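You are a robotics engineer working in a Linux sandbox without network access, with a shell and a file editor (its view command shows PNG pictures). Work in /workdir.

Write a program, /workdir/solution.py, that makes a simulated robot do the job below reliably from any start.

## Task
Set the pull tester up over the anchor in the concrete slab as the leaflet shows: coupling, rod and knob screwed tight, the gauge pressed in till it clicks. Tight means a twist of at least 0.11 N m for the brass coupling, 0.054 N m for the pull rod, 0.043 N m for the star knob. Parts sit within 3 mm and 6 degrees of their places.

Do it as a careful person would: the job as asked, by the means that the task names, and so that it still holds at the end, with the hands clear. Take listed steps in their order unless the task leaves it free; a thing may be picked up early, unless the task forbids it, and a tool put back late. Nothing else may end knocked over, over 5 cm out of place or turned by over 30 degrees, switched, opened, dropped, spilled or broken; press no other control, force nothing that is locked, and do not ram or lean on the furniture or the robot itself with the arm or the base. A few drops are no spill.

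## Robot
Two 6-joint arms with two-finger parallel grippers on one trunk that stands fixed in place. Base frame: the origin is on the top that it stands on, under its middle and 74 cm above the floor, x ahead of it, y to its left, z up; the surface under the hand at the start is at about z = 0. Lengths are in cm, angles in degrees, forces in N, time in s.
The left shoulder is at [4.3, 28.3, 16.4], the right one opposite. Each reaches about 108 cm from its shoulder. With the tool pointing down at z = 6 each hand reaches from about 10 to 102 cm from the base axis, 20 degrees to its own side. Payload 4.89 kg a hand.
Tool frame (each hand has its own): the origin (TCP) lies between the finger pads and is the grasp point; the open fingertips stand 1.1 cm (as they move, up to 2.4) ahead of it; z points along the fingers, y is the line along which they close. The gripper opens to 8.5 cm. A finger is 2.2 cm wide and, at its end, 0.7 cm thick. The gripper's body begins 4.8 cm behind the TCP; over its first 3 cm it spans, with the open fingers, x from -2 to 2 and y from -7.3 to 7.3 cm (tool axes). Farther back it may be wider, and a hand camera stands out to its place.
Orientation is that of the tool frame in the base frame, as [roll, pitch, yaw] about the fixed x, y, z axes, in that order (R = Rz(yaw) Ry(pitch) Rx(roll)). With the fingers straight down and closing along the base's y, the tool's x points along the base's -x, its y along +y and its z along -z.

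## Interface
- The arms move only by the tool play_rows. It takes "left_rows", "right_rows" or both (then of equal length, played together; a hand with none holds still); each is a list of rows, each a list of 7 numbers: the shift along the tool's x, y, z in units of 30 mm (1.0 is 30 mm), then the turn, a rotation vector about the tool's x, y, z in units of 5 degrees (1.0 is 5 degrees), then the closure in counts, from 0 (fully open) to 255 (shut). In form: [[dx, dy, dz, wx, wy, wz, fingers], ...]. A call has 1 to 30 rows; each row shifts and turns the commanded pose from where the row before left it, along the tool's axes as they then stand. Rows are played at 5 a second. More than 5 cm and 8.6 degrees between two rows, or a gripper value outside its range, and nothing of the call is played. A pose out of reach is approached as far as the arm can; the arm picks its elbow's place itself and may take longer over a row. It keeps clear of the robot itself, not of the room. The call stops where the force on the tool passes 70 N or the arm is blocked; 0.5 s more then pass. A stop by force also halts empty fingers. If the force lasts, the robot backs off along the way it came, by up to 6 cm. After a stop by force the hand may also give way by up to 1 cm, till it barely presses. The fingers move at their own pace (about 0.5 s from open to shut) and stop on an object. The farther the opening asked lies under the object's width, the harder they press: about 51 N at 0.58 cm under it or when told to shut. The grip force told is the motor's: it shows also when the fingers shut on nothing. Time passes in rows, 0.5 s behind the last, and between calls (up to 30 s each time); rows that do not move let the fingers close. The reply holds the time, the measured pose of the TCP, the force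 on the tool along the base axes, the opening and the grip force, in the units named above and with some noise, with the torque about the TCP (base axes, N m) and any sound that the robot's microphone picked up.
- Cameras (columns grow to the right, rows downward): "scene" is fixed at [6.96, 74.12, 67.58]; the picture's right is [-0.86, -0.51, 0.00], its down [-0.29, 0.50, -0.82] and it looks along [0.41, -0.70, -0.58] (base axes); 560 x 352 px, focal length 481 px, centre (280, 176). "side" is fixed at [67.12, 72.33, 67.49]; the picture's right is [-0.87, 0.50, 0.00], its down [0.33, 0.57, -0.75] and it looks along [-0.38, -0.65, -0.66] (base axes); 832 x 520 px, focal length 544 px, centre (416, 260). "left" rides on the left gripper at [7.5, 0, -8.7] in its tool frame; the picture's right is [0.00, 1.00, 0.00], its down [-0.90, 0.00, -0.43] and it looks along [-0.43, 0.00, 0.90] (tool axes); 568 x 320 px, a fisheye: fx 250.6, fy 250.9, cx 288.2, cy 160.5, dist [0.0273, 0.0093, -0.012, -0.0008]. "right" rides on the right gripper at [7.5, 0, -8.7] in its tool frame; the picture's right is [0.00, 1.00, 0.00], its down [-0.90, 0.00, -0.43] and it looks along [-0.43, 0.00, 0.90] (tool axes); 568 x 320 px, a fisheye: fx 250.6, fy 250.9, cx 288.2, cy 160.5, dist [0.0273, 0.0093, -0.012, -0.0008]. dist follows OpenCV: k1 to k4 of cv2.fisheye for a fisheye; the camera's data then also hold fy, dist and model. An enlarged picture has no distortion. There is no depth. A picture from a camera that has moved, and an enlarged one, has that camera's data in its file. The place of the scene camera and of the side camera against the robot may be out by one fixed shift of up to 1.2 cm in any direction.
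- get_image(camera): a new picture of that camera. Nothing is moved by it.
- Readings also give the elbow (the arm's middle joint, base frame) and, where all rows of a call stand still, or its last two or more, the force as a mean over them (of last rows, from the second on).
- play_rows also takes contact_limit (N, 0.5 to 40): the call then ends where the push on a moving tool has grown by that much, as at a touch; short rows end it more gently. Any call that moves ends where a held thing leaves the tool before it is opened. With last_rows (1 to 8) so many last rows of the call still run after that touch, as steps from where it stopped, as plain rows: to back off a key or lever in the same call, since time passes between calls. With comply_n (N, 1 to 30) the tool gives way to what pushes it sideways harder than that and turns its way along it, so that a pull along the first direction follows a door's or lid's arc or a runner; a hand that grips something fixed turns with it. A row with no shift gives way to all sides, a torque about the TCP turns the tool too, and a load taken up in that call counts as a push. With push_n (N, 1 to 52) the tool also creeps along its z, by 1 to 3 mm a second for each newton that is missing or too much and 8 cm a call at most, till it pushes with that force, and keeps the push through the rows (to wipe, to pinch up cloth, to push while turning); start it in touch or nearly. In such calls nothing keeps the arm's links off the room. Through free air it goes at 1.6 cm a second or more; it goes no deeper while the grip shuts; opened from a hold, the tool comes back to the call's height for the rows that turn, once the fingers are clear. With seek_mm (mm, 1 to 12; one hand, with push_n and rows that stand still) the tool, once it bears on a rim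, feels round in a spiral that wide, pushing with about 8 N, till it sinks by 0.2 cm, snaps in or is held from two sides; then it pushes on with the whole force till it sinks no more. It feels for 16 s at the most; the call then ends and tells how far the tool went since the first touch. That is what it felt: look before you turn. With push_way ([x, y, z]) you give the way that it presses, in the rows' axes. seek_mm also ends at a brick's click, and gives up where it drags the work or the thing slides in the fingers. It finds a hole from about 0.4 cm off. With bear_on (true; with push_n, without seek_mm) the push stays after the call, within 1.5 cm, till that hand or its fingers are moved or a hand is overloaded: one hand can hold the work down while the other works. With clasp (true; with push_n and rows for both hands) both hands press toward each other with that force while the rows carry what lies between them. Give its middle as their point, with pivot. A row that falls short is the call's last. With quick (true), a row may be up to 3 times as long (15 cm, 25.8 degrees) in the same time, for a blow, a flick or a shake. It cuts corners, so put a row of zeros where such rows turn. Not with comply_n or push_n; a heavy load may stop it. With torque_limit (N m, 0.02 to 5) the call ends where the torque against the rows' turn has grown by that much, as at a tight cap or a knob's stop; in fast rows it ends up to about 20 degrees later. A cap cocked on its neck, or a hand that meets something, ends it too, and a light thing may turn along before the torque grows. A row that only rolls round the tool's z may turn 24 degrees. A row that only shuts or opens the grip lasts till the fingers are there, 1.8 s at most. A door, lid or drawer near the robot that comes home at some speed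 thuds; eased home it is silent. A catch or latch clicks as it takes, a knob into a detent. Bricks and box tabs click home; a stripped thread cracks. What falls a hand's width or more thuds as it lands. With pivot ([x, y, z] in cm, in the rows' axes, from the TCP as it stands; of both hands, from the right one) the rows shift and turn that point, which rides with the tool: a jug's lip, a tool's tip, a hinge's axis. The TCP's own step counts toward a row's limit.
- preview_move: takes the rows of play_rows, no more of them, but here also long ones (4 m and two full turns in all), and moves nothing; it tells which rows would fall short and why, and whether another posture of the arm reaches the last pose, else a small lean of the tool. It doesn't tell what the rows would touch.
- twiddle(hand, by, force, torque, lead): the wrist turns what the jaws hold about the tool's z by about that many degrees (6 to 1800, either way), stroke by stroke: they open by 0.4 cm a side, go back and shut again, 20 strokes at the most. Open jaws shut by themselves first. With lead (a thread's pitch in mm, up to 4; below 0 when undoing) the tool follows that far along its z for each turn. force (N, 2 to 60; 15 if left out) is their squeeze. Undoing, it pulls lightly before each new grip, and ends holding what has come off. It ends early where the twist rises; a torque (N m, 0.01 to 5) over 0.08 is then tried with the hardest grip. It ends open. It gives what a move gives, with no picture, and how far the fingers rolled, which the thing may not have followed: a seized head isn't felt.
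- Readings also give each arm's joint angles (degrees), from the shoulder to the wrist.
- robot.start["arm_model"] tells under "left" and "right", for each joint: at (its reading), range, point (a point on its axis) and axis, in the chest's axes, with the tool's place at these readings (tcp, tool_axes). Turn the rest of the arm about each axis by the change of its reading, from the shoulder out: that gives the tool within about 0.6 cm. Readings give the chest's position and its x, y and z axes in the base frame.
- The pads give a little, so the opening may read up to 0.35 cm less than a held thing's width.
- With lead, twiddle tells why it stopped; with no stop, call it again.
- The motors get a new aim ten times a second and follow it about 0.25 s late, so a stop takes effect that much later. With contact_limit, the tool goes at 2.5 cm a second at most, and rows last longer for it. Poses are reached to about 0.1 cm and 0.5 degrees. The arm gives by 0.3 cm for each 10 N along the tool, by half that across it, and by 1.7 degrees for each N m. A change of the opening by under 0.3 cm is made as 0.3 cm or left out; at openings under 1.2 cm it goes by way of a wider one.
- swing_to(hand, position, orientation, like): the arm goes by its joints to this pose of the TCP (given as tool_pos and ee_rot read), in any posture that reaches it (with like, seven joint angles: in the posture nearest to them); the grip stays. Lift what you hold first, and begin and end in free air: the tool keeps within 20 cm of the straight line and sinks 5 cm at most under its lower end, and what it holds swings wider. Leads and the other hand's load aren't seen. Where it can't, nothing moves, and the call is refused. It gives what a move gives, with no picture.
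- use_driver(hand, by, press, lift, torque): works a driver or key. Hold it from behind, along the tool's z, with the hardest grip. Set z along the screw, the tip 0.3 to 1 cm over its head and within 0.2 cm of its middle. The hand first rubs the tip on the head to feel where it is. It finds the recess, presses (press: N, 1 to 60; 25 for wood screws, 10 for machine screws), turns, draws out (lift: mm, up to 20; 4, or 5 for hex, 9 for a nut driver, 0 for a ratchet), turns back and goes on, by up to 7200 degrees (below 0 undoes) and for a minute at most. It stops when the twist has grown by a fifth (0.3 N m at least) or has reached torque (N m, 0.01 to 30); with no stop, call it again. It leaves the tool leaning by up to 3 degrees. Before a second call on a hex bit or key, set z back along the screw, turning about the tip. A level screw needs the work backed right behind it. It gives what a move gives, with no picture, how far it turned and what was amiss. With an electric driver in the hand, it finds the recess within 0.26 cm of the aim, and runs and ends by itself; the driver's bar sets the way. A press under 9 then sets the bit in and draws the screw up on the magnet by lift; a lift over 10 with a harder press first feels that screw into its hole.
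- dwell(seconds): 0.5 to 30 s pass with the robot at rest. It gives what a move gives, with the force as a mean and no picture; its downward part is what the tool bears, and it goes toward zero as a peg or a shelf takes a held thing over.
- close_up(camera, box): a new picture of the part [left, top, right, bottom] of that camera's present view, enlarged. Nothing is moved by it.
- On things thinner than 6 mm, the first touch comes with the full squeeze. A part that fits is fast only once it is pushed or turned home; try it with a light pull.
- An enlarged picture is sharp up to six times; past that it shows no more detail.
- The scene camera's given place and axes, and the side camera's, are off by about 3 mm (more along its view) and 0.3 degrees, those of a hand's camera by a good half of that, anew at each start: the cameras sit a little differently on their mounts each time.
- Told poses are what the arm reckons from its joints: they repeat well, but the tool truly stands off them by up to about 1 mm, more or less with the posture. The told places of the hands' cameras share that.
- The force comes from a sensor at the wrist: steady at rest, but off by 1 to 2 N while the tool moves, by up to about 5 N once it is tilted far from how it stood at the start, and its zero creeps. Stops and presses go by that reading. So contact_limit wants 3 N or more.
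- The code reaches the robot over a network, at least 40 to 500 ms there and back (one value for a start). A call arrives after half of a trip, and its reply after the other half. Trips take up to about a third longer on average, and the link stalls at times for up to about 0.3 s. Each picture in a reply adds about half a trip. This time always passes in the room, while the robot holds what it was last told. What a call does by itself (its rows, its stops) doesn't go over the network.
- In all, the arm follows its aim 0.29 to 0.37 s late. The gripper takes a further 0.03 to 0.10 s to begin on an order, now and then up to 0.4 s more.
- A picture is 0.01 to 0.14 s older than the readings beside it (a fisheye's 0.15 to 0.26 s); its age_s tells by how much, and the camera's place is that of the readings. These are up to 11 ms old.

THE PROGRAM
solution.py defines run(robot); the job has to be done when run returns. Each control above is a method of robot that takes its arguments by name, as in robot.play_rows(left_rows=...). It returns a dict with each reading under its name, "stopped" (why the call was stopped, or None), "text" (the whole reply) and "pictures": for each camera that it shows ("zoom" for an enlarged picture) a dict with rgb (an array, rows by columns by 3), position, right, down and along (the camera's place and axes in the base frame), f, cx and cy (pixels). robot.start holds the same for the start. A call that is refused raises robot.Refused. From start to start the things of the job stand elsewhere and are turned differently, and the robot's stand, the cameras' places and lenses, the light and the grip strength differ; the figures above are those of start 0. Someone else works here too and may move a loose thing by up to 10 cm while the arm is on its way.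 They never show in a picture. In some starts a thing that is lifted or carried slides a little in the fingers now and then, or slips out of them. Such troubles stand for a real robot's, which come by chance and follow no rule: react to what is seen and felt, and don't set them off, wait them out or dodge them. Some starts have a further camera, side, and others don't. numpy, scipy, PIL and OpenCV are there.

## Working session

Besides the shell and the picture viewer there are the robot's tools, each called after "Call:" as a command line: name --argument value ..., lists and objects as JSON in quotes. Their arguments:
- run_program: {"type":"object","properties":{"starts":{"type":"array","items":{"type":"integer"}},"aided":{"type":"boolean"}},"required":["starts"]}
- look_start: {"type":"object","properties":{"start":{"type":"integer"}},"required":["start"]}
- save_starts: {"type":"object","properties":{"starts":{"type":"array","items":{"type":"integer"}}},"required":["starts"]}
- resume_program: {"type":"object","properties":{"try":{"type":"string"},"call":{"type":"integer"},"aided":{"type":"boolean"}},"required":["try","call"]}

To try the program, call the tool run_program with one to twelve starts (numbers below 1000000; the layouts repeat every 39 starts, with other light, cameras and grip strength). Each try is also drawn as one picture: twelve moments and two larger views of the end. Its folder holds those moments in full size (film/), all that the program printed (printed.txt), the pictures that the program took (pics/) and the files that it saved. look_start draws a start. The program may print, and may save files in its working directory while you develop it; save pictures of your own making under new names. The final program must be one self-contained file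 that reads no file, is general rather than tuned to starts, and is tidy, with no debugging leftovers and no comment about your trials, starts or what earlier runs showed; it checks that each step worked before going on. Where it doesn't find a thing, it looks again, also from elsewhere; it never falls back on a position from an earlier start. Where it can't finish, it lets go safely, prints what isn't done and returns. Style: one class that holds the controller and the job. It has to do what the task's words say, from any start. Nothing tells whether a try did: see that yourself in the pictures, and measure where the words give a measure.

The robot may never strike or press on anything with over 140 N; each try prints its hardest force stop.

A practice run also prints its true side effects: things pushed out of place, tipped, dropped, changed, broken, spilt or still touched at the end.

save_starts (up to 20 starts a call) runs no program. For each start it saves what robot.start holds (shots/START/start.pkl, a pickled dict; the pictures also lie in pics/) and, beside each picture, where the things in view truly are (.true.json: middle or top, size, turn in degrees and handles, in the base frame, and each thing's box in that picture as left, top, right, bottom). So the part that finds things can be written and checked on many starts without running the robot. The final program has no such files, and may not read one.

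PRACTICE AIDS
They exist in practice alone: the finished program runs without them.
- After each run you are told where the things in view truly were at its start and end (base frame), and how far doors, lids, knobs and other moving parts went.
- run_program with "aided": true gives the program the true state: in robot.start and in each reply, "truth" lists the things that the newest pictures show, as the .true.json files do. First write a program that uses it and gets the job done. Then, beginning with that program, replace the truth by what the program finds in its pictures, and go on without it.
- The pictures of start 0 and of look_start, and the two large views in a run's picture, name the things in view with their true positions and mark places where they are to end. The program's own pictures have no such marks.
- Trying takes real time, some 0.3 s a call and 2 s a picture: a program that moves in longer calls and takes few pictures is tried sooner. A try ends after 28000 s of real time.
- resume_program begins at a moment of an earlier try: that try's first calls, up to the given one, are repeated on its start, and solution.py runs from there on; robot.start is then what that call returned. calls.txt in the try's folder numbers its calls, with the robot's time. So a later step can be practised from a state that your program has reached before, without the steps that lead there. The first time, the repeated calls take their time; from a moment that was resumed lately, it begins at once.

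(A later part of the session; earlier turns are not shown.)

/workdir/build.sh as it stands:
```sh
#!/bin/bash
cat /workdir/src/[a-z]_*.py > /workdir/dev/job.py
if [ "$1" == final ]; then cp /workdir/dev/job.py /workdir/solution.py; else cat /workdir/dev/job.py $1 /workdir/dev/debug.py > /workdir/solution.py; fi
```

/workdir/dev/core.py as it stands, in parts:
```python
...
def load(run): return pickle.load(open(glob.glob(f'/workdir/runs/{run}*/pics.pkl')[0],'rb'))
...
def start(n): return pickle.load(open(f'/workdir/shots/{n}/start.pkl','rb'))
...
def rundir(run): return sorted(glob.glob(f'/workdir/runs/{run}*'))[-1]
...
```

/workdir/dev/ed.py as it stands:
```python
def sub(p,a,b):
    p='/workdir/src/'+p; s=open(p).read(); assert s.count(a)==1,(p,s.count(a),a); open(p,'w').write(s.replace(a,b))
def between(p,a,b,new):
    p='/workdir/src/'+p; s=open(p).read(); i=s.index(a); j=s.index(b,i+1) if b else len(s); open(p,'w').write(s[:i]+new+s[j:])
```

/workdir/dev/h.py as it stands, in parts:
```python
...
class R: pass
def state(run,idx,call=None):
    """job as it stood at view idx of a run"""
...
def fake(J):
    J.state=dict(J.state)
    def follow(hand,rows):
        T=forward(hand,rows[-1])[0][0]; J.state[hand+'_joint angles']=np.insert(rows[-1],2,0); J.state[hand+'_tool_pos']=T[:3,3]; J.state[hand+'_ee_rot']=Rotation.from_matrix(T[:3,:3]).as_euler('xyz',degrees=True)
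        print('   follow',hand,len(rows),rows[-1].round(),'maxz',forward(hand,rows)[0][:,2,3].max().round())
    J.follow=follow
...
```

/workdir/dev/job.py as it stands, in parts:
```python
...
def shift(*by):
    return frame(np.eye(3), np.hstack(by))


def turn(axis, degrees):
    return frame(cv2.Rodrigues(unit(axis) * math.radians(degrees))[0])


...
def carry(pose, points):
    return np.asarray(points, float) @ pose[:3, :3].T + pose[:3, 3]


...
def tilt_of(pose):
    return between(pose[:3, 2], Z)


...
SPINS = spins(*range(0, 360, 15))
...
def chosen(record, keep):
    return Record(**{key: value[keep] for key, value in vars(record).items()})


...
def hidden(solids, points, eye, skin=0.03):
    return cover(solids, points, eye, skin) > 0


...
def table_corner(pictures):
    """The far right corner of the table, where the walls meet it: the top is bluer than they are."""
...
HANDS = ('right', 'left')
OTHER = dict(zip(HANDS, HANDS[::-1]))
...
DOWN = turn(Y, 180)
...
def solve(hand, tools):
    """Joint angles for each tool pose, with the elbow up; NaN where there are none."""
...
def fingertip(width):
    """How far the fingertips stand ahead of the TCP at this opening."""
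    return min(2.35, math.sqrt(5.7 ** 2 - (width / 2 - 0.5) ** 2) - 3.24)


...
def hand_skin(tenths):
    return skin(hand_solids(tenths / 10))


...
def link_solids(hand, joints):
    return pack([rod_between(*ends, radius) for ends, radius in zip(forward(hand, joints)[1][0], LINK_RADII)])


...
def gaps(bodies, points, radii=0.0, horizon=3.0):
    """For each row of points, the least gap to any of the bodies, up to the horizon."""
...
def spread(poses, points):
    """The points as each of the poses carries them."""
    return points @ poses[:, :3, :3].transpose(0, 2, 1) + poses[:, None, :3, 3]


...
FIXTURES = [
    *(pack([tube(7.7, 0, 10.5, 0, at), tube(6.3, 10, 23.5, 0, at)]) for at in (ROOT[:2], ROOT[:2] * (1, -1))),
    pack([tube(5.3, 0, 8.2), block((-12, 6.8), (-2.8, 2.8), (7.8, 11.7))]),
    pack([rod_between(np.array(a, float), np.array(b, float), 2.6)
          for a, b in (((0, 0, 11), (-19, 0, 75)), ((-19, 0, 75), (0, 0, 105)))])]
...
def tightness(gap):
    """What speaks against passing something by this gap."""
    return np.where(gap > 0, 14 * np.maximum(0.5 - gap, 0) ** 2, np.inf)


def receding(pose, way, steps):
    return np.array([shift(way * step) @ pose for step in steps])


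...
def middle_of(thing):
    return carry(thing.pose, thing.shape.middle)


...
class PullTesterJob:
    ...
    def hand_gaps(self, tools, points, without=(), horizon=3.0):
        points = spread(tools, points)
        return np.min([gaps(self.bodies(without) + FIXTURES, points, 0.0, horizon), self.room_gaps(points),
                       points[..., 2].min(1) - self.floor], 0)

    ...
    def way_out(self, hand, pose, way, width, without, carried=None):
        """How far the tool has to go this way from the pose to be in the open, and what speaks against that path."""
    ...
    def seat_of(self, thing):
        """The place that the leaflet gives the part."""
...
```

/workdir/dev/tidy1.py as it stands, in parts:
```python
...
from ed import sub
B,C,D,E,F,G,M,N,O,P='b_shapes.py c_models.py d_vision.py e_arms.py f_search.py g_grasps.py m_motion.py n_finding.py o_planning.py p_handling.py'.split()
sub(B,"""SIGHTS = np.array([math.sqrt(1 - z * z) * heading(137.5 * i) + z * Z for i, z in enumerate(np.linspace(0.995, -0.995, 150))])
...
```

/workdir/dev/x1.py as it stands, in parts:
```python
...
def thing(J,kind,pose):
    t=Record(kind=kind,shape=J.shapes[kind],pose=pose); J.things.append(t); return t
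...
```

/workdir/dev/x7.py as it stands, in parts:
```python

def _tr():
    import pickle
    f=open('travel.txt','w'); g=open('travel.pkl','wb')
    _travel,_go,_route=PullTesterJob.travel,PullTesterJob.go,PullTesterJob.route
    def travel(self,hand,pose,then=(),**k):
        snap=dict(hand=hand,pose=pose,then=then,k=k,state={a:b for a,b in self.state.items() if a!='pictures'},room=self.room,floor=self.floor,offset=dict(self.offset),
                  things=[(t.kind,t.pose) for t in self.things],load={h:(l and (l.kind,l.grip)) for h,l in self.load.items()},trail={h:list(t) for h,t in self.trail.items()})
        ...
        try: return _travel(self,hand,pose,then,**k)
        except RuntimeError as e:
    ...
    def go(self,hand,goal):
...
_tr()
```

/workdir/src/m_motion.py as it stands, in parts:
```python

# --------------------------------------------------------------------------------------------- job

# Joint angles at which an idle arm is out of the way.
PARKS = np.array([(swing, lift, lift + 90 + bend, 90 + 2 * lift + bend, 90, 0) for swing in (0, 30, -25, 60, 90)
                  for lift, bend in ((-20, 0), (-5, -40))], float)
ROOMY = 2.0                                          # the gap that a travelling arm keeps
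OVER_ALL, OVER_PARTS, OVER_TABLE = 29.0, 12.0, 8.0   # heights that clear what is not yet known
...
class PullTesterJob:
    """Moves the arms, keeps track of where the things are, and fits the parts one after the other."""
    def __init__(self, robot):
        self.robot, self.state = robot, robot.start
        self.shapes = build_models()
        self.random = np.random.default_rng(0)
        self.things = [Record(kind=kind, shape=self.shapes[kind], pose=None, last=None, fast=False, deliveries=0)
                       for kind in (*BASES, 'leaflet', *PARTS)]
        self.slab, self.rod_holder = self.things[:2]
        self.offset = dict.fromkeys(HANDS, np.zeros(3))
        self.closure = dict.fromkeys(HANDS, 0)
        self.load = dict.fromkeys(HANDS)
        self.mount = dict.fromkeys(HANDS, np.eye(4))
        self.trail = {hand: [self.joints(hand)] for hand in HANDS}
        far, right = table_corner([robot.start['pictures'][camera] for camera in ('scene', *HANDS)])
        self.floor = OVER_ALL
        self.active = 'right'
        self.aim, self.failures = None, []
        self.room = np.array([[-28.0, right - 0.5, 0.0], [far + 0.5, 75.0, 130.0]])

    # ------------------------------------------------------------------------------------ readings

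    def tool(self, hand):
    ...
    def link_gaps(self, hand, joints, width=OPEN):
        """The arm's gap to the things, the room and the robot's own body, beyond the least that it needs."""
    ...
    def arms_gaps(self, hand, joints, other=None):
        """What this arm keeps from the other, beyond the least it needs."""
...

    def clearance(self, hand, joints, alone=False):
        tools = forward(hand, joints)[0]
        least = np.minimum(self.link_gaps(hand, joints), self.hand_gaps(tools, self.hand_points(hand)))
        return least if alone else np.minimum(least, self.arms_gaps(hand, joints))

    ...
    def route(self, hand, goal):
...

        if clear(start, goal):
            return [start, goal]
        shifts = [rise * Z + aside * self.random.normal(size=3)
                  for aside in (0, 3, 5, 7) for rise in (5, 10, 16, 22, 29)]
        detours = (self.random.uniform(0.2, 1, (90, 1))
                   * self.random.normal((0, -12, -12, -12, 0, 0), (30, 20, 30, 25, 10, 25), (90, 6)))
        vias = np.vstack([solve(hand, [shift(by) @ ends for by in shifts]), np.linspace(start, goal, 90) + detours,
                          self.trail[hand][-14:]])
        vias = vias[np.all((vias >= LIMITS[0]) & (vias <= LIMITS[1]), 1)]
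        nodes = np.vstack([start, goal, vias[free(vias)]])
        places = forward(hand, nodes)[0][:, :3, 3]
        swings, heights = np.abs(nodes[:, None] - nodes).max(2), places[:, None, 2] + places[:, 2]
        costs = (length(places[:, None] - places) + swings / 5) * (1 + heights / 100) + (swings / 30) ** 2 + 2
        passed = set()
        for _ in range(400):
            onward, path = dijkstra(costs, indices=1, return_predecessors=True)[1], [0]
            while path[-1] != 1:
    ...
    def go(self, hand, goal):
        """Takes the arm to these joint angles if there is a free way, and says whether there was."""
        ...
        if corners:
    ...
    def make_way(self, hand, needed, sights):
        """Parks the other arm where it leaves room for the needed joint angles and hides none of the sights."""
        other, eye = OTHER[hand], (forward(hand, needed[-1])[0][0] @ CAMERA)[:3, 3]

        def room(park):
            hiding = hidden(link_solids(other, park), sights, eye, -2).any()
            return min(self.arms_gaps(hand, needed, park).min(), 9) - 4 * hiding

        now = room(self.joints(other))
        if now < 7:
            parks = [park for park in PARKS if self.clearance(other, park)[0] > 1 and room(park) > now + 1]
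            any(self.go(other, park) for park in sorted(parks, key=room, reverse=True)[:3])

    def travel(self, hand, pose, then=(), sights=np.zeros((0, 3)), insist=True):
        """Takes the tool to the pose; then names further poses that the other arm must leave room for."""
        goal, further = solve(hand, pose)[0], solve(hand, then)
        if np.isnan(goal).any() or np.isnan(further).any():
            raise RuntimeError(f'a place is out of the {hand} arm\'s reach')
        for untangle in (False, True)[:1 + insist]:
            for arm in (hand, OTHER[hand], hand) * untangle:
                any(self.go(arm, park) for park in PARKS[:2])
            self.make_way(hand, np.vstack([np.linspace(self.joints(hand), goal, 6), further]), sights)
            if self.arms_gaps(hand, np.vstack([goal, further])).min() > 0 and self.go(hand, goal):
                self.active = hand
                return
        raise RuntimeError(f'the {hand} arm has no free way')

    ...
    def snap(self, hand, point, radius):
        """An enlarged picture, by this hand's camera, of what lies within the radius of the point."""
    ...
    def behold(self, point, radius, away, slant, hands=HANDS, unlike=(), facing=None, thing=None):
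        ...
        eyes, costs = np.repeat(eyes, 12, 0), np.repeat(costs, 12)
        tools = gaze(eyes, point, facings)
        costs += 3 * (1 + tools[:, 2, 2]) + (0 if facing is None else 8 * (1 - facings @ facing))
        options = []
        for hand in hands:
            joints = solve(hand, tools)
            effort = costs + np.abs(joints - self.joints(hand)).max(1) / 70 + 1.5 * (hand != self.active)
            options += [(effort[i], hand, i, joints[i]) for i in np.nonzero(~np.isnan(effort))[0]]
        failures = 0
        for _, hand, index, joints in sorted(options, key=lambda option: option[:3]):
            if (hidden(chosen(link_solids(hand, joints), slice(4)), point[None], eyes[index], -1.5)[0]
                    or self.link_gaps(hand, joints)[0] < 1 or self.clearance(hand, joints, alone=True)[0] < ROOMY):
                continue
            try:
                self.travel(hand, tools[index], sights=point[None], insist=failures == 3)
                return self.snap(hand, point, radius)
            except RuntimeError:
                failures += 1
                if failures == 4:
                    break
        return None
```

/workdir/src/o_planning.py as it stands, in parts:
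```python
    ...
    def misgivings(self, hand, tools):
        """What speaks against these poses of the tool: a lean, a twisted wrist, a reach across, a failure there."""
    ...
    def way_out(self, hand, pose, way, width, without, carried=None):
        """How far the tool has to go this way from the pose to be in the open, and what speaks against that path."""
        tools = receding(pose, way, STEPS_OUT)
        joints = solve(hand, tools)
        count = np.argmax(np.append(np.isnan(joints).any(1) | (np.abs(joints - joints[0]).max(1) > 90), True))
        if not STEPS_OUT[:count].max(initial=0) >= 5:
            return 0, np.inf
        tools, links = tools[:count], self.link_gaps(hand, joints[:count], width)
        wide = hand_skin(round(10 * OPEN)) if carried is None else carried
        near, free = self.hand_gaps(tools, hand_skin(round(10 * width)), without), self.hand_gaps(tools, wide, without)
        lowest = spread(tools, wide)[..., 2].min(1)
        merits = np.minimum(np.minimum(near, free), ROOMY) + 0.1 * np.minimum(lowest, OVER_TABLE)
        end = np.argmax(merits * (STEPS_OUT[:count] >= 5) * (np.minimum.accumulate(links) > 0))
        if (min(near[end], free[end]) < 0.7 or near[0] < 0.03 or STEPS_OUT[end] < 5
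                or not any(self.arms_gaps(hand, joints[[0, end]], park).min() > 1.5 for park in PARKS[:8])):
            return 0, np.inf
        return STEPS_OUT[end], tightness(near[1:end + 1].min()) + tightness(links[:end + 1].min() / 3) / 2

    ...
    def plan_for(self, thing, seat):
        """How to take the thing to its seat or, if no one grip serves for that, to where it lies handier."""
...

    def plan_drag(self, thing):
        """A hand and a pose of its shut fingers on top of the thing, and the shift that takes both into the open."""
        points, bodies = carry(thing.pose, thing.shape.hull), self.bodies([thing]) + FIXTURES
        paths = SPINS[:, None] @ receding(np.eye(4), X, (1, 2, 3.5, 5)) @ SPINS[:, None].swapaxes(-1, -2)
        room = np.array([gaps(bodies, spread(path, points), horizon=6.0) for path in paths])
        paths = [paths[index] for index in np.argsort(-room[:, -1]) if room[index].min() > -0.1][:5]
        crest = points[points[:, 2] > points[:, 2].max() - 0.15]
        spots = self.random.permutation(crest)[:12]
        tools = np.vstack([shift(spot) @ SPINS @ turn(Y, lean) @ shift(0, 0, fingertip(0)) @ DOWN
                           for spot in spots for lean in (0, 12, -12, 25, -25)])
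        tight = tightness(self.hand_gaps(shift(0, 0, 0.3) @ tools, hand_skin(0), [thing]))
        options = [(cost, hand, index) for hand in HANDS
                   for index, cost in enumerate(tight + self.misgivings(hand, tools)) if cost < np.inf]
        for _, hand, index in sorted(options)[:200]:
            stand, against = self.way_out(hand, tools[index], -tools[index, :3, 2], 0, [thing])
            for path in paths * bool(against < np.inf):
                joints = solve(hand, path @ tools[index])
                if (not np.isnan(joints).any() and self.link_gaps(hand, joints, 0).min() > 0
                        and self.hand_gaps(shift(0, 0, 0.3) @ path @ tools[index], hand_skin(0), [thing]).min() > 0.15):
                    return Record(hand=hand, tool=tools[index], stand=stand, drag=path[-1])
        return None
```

```bash
cd /workdir && python - <<'EOF'
import sys; sys.path.insert(0,'dev')
from ed import sub, between
M,O='m_motion.py','o_planning.py'
sub(M,"""PARKS = np.array([(swing, lift, lift + 90 + bend, 90 + 2 * lift + bend, 90, 0) for swing in (0, 30, -25, 60, 90)
                  for lift, bend in ((-20, 0), (-5, -40))], float)
""","""PARKS = np.array([(swing, lift, elbow, lift + elbow, 90, 0) for swing in (0, 30, -25, 60, 90)
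                  for lift, elbow in ((-20, 70), (-5, 45), (3, 23))], float)
""")
sub(M,"""        far, right = table_corner([robot.start['pictures'][camera] for camera in ('scene', *HANDS)])
        self.floor = OVER_ALL
        self.active = 'right'
        self.aim, self.failures = None, []
        self.room = np.array([[-28.0, right - 0.5, 0.0], [far + 0.5, 75.0, 130.0]])
""","""        self.active = 'right'
        self.aim, self.failures = None, []
        far, right = table_corner([robot.start['pictures'][hand] for hand in HANDS])
        self.room, self.floor = np.array([[-28.0, right - 0.5, 0.0], [far + 0.5, 75.0, 130.0]]), OVER_ALL
        self.parks = {hand: PARKS[self.clearance(hand, PARKS, alone=True) > 1.5] for hand in HANDS}
""")
sub(M,"""    def clearance(self, hand, joints, alone=False):""","""    def can_be_given_room(self, hand, joints):
        return any(self.arms_gaps(hand, joints, park).min() > 1.5 for park in self.parks[OTHER[hand]])

    def clearance(self, hand, joints, alone=False):""")
sub(M,"""                          self.trail[hand][-14:]])
""","""                          self.trail[hand][-14:], self.parks[hand], [start[0], *goal[1:]], [goal[0], *start[1:]]])
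""")
sub(M,"""            parks = [park for park in PARKS if self.clearance(other, park)[0] > 1 and room(park) > now + 1]
""","""            parks = [park for park in self.parks[other] if self.clearance(other, park)[0] > 1 and room(park) > now + 1]
""")
sub(M,"any(self.go(arm, park) for park in PARKS[:2])","any(self.go(arm, park) for park in self.parks[arm][:2])")
sub(M,"""        failures = 0
        for _, hand, index, joints in sorted(options, key=lambda option: option[:3]):
            if (hidden(chosen(link_solids(hand, joints), slice(4)), point[None], eyes[index], -1.5)[0]
                    or self.link_gaps(hand, joints)[0] < 1 or self.clearance(hand, joints, alone=True)[0] < ROOMY):
                continue
            try:
                self.travel(hand, tools[index], sights=point[None], insist=failures == 3)
                return self.snap(hand, point, radius)
            except RuntimeError:
                failures += 1
                if failures == 4:
                    break
        return None
""","""        failures = dict.fromkeys(hands, 0)
        for _, hand, index, joints in sorted(options, key=lambda option: option[:3]):
            if (failures[hand] == 3 or hidden(chosen(link_solids(hand, joints), slice(4)), point[None], eyes[index], -1.5)[0]
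                    or self.clearance(hand, joints, alone=True)[0] < ROOMY or not self.can_be_given_room(hand, joints)):
                continue
            try:
                self.travel(hand, tools[index], sights=point[None], insist=failures[hand] == 2)
                return self.snap(hand, point, radius)
            except RuntimeError:
                failures[hand] += 1
        return None
""")
sub(O,"or not any(self.arms_gaps(hand, joints[[0, end]], park).min() > 1.5 for park in PARKS[:8])):","or not self.can_be_given_room(hand, joints[[0, end]])):")
EOF
./build.sh && cd dev && cat > t42.py <<'EOF'
from h import *
def snaps(run):
    out=[]; f=open(rundir(run)+'/travel.pkl','rb')
    while True:
        try: out.append(pickle.load(f))
        except EOFError: return out
def restore(n,d,room=None):
    rb=R(); rb.start=start(n); J=PullTesterJob(rb); J.state=dict(d['state']); J.floor=d['floor']; J.trail=d['trail']
    if room is not None: J.room=room; J.parks={h:PARKS[J.clearance(h,PARKS,True)>1] for h in HANDS}
    for t,(k,P) in zip(J.things,d['things']): t.pose=P
    return J
if __name__=='__main__':
  for run,n in (('035_start29',29),('035_start25',25)):
    D=snaps(run); print(run,len(D))
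    for room in (None,D[0]['room'])[:2 if n==29 else 1]:
      res=[]
      for d in D:
        J=restore(n,d,room); fake(J); f=J.follow
        import io,contextlib
        g=solve(d['hand'],d['pose'])
        if not J.can_be_given_room(d['hand'],g): res.append('-'); continue
        with contextlib.redirect_stdout(io.StringIO()):
            try: J.travel(d['hand'],d['pose'],d['then']); res.append('o')
            except RuntimeError: res.append('X')
      print(''.join(res))
EOF
time python t42.py
```

```text
035_start29 68
oo-ooo--oooooooooooooooooooooooooo-ooooooooooooooooooooooooooooooooo
oo-oXX--XXXXXXXXXXXXXXXXXXXXXXXXXX-XXXXXXXXXXXXXXXXXXXXXXXXXXXXXXXXX
035_start25 20
--oooooo-ooo-ooooo-o
real	4m45.518s
user	5m13.337s
sys	0m0.869s
```

```bash
cd /workdir/dev && cat > t43.py <<'EOF'
from h import *
import collections
J=state('035_start23',164,465); leg=[t for t in J.things if t.kind=='leg'][2]; print(leg.pose,middle_of(leg))
points=carry(leg.pose,leg.shape.hull); crest=points[points[:,2]>points[:,2].max()-0.15]; spots=crest[::2]
C=collections.Counter()
for lean in (0,12,25,35,45,55,65):
  for roll in (0,45,90,135,180,225,270,315):
    tools=np.vstack([shift(s)@SPINS@turn(Y,lean)@turn(Z,roll)@shift(0,0,fingertip(0))@DOWN for s in spots])
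    hg=J.hand_gaps(shift(0,0,0.3)@tools,hand_skin(0),[leg])
    for h in HANDS:
        j=solve(h,tools); ok=~np.isnan(j).any(1)&(hg>0)
        if ok.any():
            lg=J.link_gaps(h,j[ok],0); good=np.nonzero(ok)[0][lg>0]
            w=sum(J.way_out(h,tools[i],-tools[i,:3,2],0,[leg])[1]<np.inf for i in good[:10])
            print(lean,roll,h,'ik',ok.sum(),'best link %.1f'%lg.max(),len(good),'out',w)
EOF
time python t43.py
```

```text
[[ 0.957 -0.215 -0.197 15.063]
 [ 0.188 -0.06   0.98  38.867]
 [-0.222 -0.975 -0.017  0.754]
 [ 0.     0.     0.     1.   ]] [14.438 41.979  0.702]
12 180 right ik 1 best link -6.2 0 out 0
25 45 right ik 3 best link -5.4 0 out 0
25 135 right ik 12 best link -3.8 0 out 0
25 180 right ik 20 best link -3.5 0 out 0
25 225 right ik 15 best link -3.5 0 out 0
25 315 right ik 3 best link -4.4 0 out 0
35 0 right ik 24 best link -3.1 0 out 0
35 0 left ik 10 best link -8.3 0 out 0
35 45 right ik 14 best link -3.7 0 out 0
35 45 left ik 4 best link -12.8 0 out 0
35 135 right ik 11 best link -3.4 0 out 0
35 135 left ik 9 best link -3.6 0 out 0
35 180 right ik 24 best link -3.1 0 out 0
35 180 left ik 10 best link -3.1 0 out 0
35 225 right ik 22 best link -3.7 0 out 0
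35 225 left ik 4 best link -3.7 0 out 0
35 315 right ik 11 best link -3.4 0 out 0
35 315 left ik 9 best link -3.6 0 out 0
45 0 right ik 28 best link -2.6 0 out 0
45 0 left ik 32 best link -2.6 0 out 0
45 45 right ik 29 best link -2.8 0 out 0
45 45 left ik 26 best link -3.1 0 out 0
45 90 right ik 34 best link -2.5 0 out 0
45 90 left ik 46 best link -2.5 0 out 0
45 135 right ik 20 best link -3.0 0 out 0
45 135 left ik 32 best link -2.6 0 out 0
45 180 right ik 28 best link -2.6 0 out 0
45 180 left ik 29 best link -2.6 0 out 0
45 225 right ik 25 best link -2.8 0 out 0
45 225 left ik 23 best link -2.8 0 out 0
45 270 right ik 28 best link -2.5 0 out 0
45 270 left ik 46 best link -2.5 0 out 0
45 315 right ik 20 best link -3.0 0 out 0
45 315 left ik 31 best link -2.6 0 out 0
55 0 right ik 32 best link -2.0 0 out 0
55 0 left ik 47 best link -2.0 0 out 0
55 45 right ik 15 best link -3.6 0 out 0
55 45 left ik 19 best link -3.6 0 out 0
55 135 right ik 4 best link -6.5 0 out 0
55 135 left ik 10 best link -2.5 0 out 0
55 225 right ik 4 best link -3.6 0 out 0
55 225 left ik 10 best link -3.6 0 out 0
55 315 right ik 10 best link -3.8 0 out 0
55 315 left ik 20 best link -2.5 0 out 0
65 0 right ik 21 best link -2.5 0 out 0
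65 0 left ik 46 best link -2.5 0 out 0
real	0m6.185s
user	0m11.835s
sys	0m0.181s
```

```bash
cd /workdir/dev && cat x5.py; cat x4.py; grep -l "preview_move" *.py ../runs/*/solution.py 2>/dev/null | head -5
```

```text
def _restore(self):
    import pickle
    run,idx=_RUN
    f=open(f'/workdir/runs/{run}/views.pkl','rb'); S=[pickle.load(f) for _ in range(idx+1)]
    for t,(k,P) in zip(self.things,S[idx]['things']): t.pose=P; t.fast=P is not None and P[2,3]>6
    for d in S[30:]: self.mount[d['hand']]=inverse(d['tool']@CAMERA)@d['pose']
    self.offset['left']=np.array(_OFF); sl=self.slab.pose[:3,3]; self.room=np.array([[-28,sl[1]-64,0],[sl[0]+42,75,130.]]); self.floor=0.0
_inst=PullTesterJob.install
def _install(self,t):
    if not (t.pose is not None and t.pose[2,3]>6): _inst(self,t)
PullTesterJob.survey=_restore; PullTesterJob.install=_install
import __main__
_pjinit=PullTesterJob.__init__
def _init(self,robot):
    import pickle
    st=robot.start
    if not all(c in st.get('pictures',{}) for c in ('scene','left','right')):
        st['pictures']={c:robot.get_image(camera=c)['pictures'][c] for c in ('scene','left','right')}
    if 'left_tool_pos' not in st: st.update({k:v for k,v in robot.dwell(seconds=0.5).items() if k!='pictures'})
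    _pjinit(self,robot)
PullTesterJob.__init__=_init
_RUN=('027_start44',134); _OFF=(-0.08,0.03,0)

import os as _o
_N=int(_o.getcwd().split('start')[-1])
_PLAN={0:('rod','cell','washer'),1:('bridge','coupling','gauge'),2:('leg','knob','bearing','rod'),3:('cell','bridge','washer')}[_N%4]
_fol=PullTesterJob.follow; _done=set(); _rn=np.random.default_rng(_N)
def _follow(self,hand,rows):
    t=self.load[hand]
    if t and t.kind in _PLAN and t.kind not in _done and len(rows)>2:
        _done.add(t.kind); k=int(_rn.integers(1,len(rows))); self.play(hand,forward(hand,rows[:k])[0],0)
        print('drop',t.kind,self.tool(hand)[:3,3].round())
        self.closure[hand]=0; self.play(hand,[],3); self.closure[hand]=255; self.play(hand,[],3)
        raise RuntimeError(f'the {name_of(t)} slipped out of the fingers')
    _fol(self,hand,rows)
PullTesterJob.follow=_follow
_so=PullTesterJob.seat_of
def _seat(self,t):
    s=_so(self,t)
    if t.kind=='cell' and not self.part('knob').fast and _N%2: s.poses=s.poses@turn(Z,4)
    return s
PullTesterJob.seat_of=_seat
x2.py
../runs/004_start0/solution.py
../runs/019_start3/solution.py
../runs/020_start3/solution.py
```

```bash
cd /workdir && python - <<'EOF'
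import sys; sys.path.insert(0,'dev')
from ed import sub, between
O='o_planning.py'
between(O,"    def plan_drag(self, thing):",None,'''    def plan_drag(self, thing):
        """A hand and a pose of its shut fingers on the thing, and the shift that takes both into the open.

        Set on its top, they can draw it any way; set on its flank, at a great lean, no way but along or against that."""
        points, bodies = carry(thing.pose, thing.shape.hull), self.bodies([thing]) + FIXTURES
        paths = SPINS[:, None] @ receding(np.eye(4), X, (1, 2, 3.5, 5)) @ SPINS[:, None].swapaxes(-1, -2)
        room = np.array([gaps(bodies, spread(path, points), horizon=6.0) for path in paths])
        paths = [paths[index] for index in np.argsort(-room[:, -1]) if room[index].min() > -0.1]
        leans = [turn(Y, lean) for lean in (0, 12, -12, 25, -25, 45, -45)] + [turn(X, 45), turn(X, -45)]
        tools, normals = [], []
        for axes in np.vstack([SPINS @ lean for lean in leans]):
            normal = Z if tilt_of(axes) < 30 else axes[:3, 2]
            for spot in self.random.permutation(points[points @ normal > (points @ normal).max() - 0.15])[:12]:
                tools.append(shift(spot) @ axes @ shift(0, 0, fingertip(0)) @ DOWN)
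                normals.append(normal)
        tools, options = np.array(tools), []
        tight = tightness(self.hand_gaps(shift(0, 0, 0.3) @ tools, hand_skin(0), [thing]))
        for hand in HANDS:
            costs = tight + self.misgivings(hand, tools)
            free = self.link_gaps(hand, np.nan_to_num(solve(hand, tools)), 0) > 0
            options += [(costs[index], hand, index) for index in np.nonzero(free & (costs < np.inf))[0]]
        for _, hand, index in sorted(options)[:200]:
            tool = tools[index]
            stand, against = self.way_out(hand, tool, -tool[:3, 2], 0, [thing])
            for path in [path for path in paths if against < np.inf and path[0, :3, 3] @ normals[index] < 0.15][:5]:
                joints = solve(hand, path @ tool)
                if (not np.isnan(joints).any() and self.link_gaps(hand, joints, 0).min() > 0
                        and self.hand_gaps(shift(0, 0, 0.3) @ path @ tool, hand_skin(0), [thing]).min() > 0.15):
                    return Record(hand=hand, tool=tool, stand=stand, drag=path[-1])
        return None
''')
EOF
./build.sh && cd dev && cat > t44.py <<'EOF'
from h import *
J=state('035_start23',164,465); leg=[t for t in J.things if t.kind=='leg'][2]; J.room[0,1]=-54
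t=time.time(); p=J.plan_drag(leg); print(time.time()-t); print(p)
if p:
    P=leg.pose; leg.pose=p.drag@P
    q=J.plan_for(leg,J.seat_of(leg)); print(q and (q.hand,q.cost,q.lean)); print(J.plan_drag(leg))
EOF
python t44.py
```

```text
1.358018398284912
None
```

```bash
cd /workdir/dev && cat > t45.py <<'EOF'
from h import *
J=state('035_start23',164,465); leg=[t for t in J.things if t.kind=='leg'][2]; J.room[0,1]=-54
points,bodies=carry(leg.pose,leg.shape.hull),J.bodies([leg])+FIXTURES
paths = SPINS[:, None] @ receding(np.eye(4), X, (1, 2, 3.5, 5)) @ SPINS[:, None].swapaxes(-1, -2)
room = np.array([gaps(bodies, spread(path, points), horizon=6.0) for path in paths]); print(gaps(bodies,points[None])); print(np.column_stack([np.arange(0,360,15),room]).round(1))
for lean in (40,45,50,55,60):
 for nm,L in (('Y',turn(Y,lean)),('-Y',turn(Y,-lean)),('X',turn(X,lean)),('-X',turn(X,-lean))):
  T=[]
  for axes in SPINS@L:
    n=axes[:3,2]
    T+=[shift(s)@axes@shift(0,0,fingertip(0))@DOWN for s in points[points@n>(points@n).max()-0.15]]
  T=np.array(T); hg=J.hand_gaps(shift(0,0,0.3)@T,hand_skin(0),[leg])
  for h in HANDS:
    j=solve(h,T); ok=~np.isnan(j).any(1)&(hg>0)
    if ok.any():
        lg=J.link_gaps(h,j[ok],0); i=np.nonzero(ok)[0][lg.argmax()]
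        print(lean,nm,h,ok.sum(),(lg>0).sum(),'%.1f'%lg.max(),-T[i,:3,2].round(2),carry(T[i],(0,0,fingertip(0))).round(1),J.way_out(h,T[i],-T[i,:3,2],0,[leg]))
EOF
python t45.py
```

```text
[-0.33]
[[  0.    0.7   1.6   3.1   3.3]
 [ 15.    0.7   1.7   3.2   3.5]
 [ 30.    0.6   1.6   3.    4.1]
 [ 45.    0.5   1.3   2.6   3.8]
 [ 60.    0.3   1.    2.    3. ]
 [ 75.    0.1   0.6   1.2   1.9]
 [ 90.   -0.1   0.1   0.4   0.7]
 [105.   -0.4  -0.5  -0.6  -0.6]
 [120.   -0.6  -0.8  -1.2  -1.4]
 [135.   -0.7  -1.2  -1.5  -1.6]
 [150.   -0.9  -1.3  -1.6  -1.6]
 [165.   -1.1  -1.5  -1.6  -1.6]
 [180.   -1.2  -1.5  -1.6  -1.6]
 [195.   -1.2  -1.5  -1.6  -1.6]
 [210.   -1.1  -1.5  -1.6  -1.6]
 [225.   -1.1  -1.4  -1.6  -1.6]
 [240.   -0.9  -1.2  -1.5  -1.6]
 [255.   -0.8  -1.   -1.1  -1.1]
 [270.   -0.5  -0.6  -0.4   0. ]
 [285.   -0.2  -0.1   0.4   1.2]
 [300.    0.    0.4   1.2   2.2]
 [315.    0.2   0.9   1.9   3.1]
 [330.    0.4   1.2   2.5   3.8]
 [345.    0.6   1.5   2.9   3.4]]
40 Y right 33 0 -0.3 [ 0.62 -0.17  0.77] [15.8 39.3  1.2] (0, inf)
40 Y left 52 0 -0.8 [ 0.56 -0.32  0.77] [15.8 39.3  1.2] (0, inf)
40 -Y right 33 0 -0.2 [ 0.62 -0.17  0.77] [15.8 39.3  1.2] (0, inf)
40 -Y left 52 0 -0.2 [ 0.62 -0.17  0.77] [15.8 39.3  1.2] (0, inf)
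40 X right 17 0 -3.2 [ 0.62 -0.17  0.77] [15.6 39.   1.3] (0, inf)
40 X left 17 0 -3.2 [ 0.62 -0.17  0.77] [15.6 39.   1.3] (0, inf)
40 -X right 12 0 -3.2 [ 0.62 -0.17  0.77] [15.6 39.   1.3] (0, inf)
40 -X left 17 0 -3.2 [ 0.62 -0.17  0.77] [15.6 39.   1.3] (0, inf)
45 Y right 35 0 -0.0 [ 0.68 -0.18  0.71] [15.8 39.3  1.2] (0, inf)
45 Y left 59 0 -0.0 [ 0.68 -0.18  0.71] [15.8 39.3  1.2] (0, inf)
45 -Y right 34 1 0.0 [ 0.68 -0.18  0.71] [15.8 39.3  1.2] (np.float64(10.0), np.float64(2.4841113384317244))
45 -Y left 57 1 0.0 [ 0.68 -0.18  0.71] [15.8 39.3  1.2] (np.float64(10.0), np.float64(2.4841113384312576))
45 X right 23 0 -3.8 [ 0.71 -0.    0.71] [15.3 40.2  1.5] (0, inf)
45 X left 37 0 -3.4 [ 0.5  -0.5   0.71] [15.8 39.3  1.2] (0, inf)
45 -X right 22 0 -3.8 [ 0.71 -0.    0.71] [15.3 40.2  1.5] (0, inf)
45 -X left 37 0 -3.4 [ 0.5  -0.5   0.71] [15.8 39.3  1.2] (0, inf)
50 Y right 34 2 0.2 [ 0.74 -0.2   0.64] [15.8 39.3  1.2] (np.float64(12.0), np.float64(1.323563714800467))
50 Y left 61 2 0.5 [ 0.74 -0.2   0.64] [15.8 39.   0.9] (np.float64(12.0), np.float64(1.8485415742714943))
50 -Y right 9 0 -4.3 [ 0.2  -0.74  0.64] [15.  38.9  1.5] (0, inf)
50 -Y left 32 0 -3.3 [ 0.2  -0.74  0.64] [15.6 39.   1.3] (0, inf)
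50 X right 16 0 -4.4 [ 0.2  -0.74  0.64] [15.5 39.   1.3] (0, inf)
50 X left 22 0 -1.2 [ 0.54 -0.54  0.64] [15.5 39.   1.3] (0, inf)
50 -X right 16 0 -4.4 [ 0.2  -0.74  0.64] [15.5 39.   1.3] (0, inf)
50 -X left 22 0 -1.2 [ 0.54 -0.54  0.64] [15.5 39.   1.3] (0, inf)
55 Y right 33 3 0.2 [ 0.79 -0.21  0.57] [15.8 39.3  1.2] (np.float64(14.0), np.float64(1.4524801955189564))
55 Y left 59 4 0.8 [ 0.79 -0.21  0.57] [15.8 39.   0.9] (0, inf)
60 Y right 32 3 0.1 [ 0.84 -0.22  0.5 ] [15.5 39.   1.3] (np.float64(14.0), np.float64(1.5309586645420385))
60 Y left 54 6 0.4 [ 0.84 -0.22  0.5 ] [15.8 39.3  1.2] (np.float64(16.0), np.float64(1.2655310059977527))
```

```bash
cd /workdir && python - <<'EOF'
import sys; sys.path.insert(0,'dev')
from ed import sub, between
s=open('dev/final_v1.py').read(); i=s.index("    def plan_drag(self, thing):"); j=s.index("\n    # ------",i)
between('o_planning.py',"    def plan_drag(self, thing):",None,s[i:j])
sub('m_motion.py',"""            if (failures[hand] == 3 or hidden(chosen(link_solids(hand, joints), slice(4)), point[None], eyes[index], -1.5)[0]
                    or self.clearance(hand, joints, alone=True)[0] < ROOMY or not self.can_be_given_room(hand, joints)):
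                continue
""","""            if (failures[hand] == 3 or self.clearance(hand, joints, alone=True)[0] < ROOMY
                    or hidden(chosen(link_solids(hand, joints), slice(4)), point[None], eyes[index], -1.5)[0]
                    or not self.can_be_given_room(hand, joints)):
                continue
""")
EOF
./build.sh final; python dev/lint.py -v; diff dev/final_v1.py solution.py; ./build.sh dev/x7.py
```

```text
unused method __init__
unused def run
2060 lines; long: 0
1042,1043c1042,1043
< PARKS = np.array([(swing, lift, lift + 90 + bend, 90 + 2 * lift + bend, 90, 0) for swing in (0, 30, -25, 60, 90)
<                   for lift, bend in ((-20, 0), (-5, -40))], float)
---
> PARKS = np.array([(swing, lift, elbow, lift + elbow, 90, 0) for swing in (0, 30, -25, 60, 90)
>                   for lift, elbow in ((-20, 70), (-5, 45), (3, 23))], float)
1102,1103d1101
<         far, right = table_corner([robot.start['pictures'][camera] for camera in ('scene', *HANDS)])
<         self.floor = OVER_ALL
1106c1104,1106
<         self.room = np.array([[-28.0, right - 0.5, 0.0], [far + 0.5, 75.0, 130.0]])
---
>         far, right = table_corner([robot.start['pictures'][hand] for hand in HANDS])
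>         self.room, self.floor = np.array([[-28.0, right - 0.5, 0.0], [far + 0.5, 75.0, 130.0]]), OVER_ALL
>         self.parks = {hand: PARKS[self.clearance(hand, PARKS, alone=True) > 1.5] for hand in HANDS}
1178a1179,1181
>     def can_be_given_room(self, hand, joints):
>         return any(self.arms_gaps(hand, joints, park).min() > 1.5 for park in self.parks[OTHER[hand]])
> 
1232c1235
<                           self.trail[hand][-14:]])
---
>                           self.trail[hand][-14:], self.parks[hand], [start[0], *goal[1:]], [goal[0], *start[1:]]])
1281c1284
<             parks = [park for park in PARKS if self.clearance(other, park)[0] > 1 and room(park) > now + 1]
---
>             parks = [park for park in self.parks[other] if self.clearance(other, park)[0] > 1 and room(park) > now + 1]
1291c1294
<                 any(self.go(arm, park) for park in PARKS[:2])
---
>                 any(self.go(arm, park) for park in self.parks[arm][:2])
1339c1342
<         failures = 0
---
>         failures = dict.fromkeys(hands, 0)
1341,1342c1344,1346
<             if (hidden(chosen(link_solids(hand, joints), slice(4)), point[None], eyes[index], -1.5)[0]
<                     or self.link_gaps(hand, joints)[0] < 1 or self.clearance(hand, joints, alone=True)[0] < ROOMY):
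---
>             if (failures[hand] == 3 or self.clearance(hand, joints, alone=True)[0] < ROOMY
>                     or hidden(chosen(link_solids(hand, joints), slice(4)), point[None], eyes[index], -1.5)[0]
>                     or not self.can_be_given_room(hand, joints)):
1345c1349
<                 self.travel(hand, tools[index], sights=point[None], insist=failures == 3)
---
>                 self.travel(hand, tools[index], sights=point[None], insist=failures[hand] == 2)
1348,1350c1352
<                 failures += 1
<                 if failures == 4:
<                     break
---
>                 failures[hand] += 1
1539c1541
<                 or not any(self.arms_gaps(hand, joints[[0, end]], park).min() > 1.5 for park in PARKS[:8])):
---
>                 or not self.can_be_given_room(hand, joints[[0, end]])):
```

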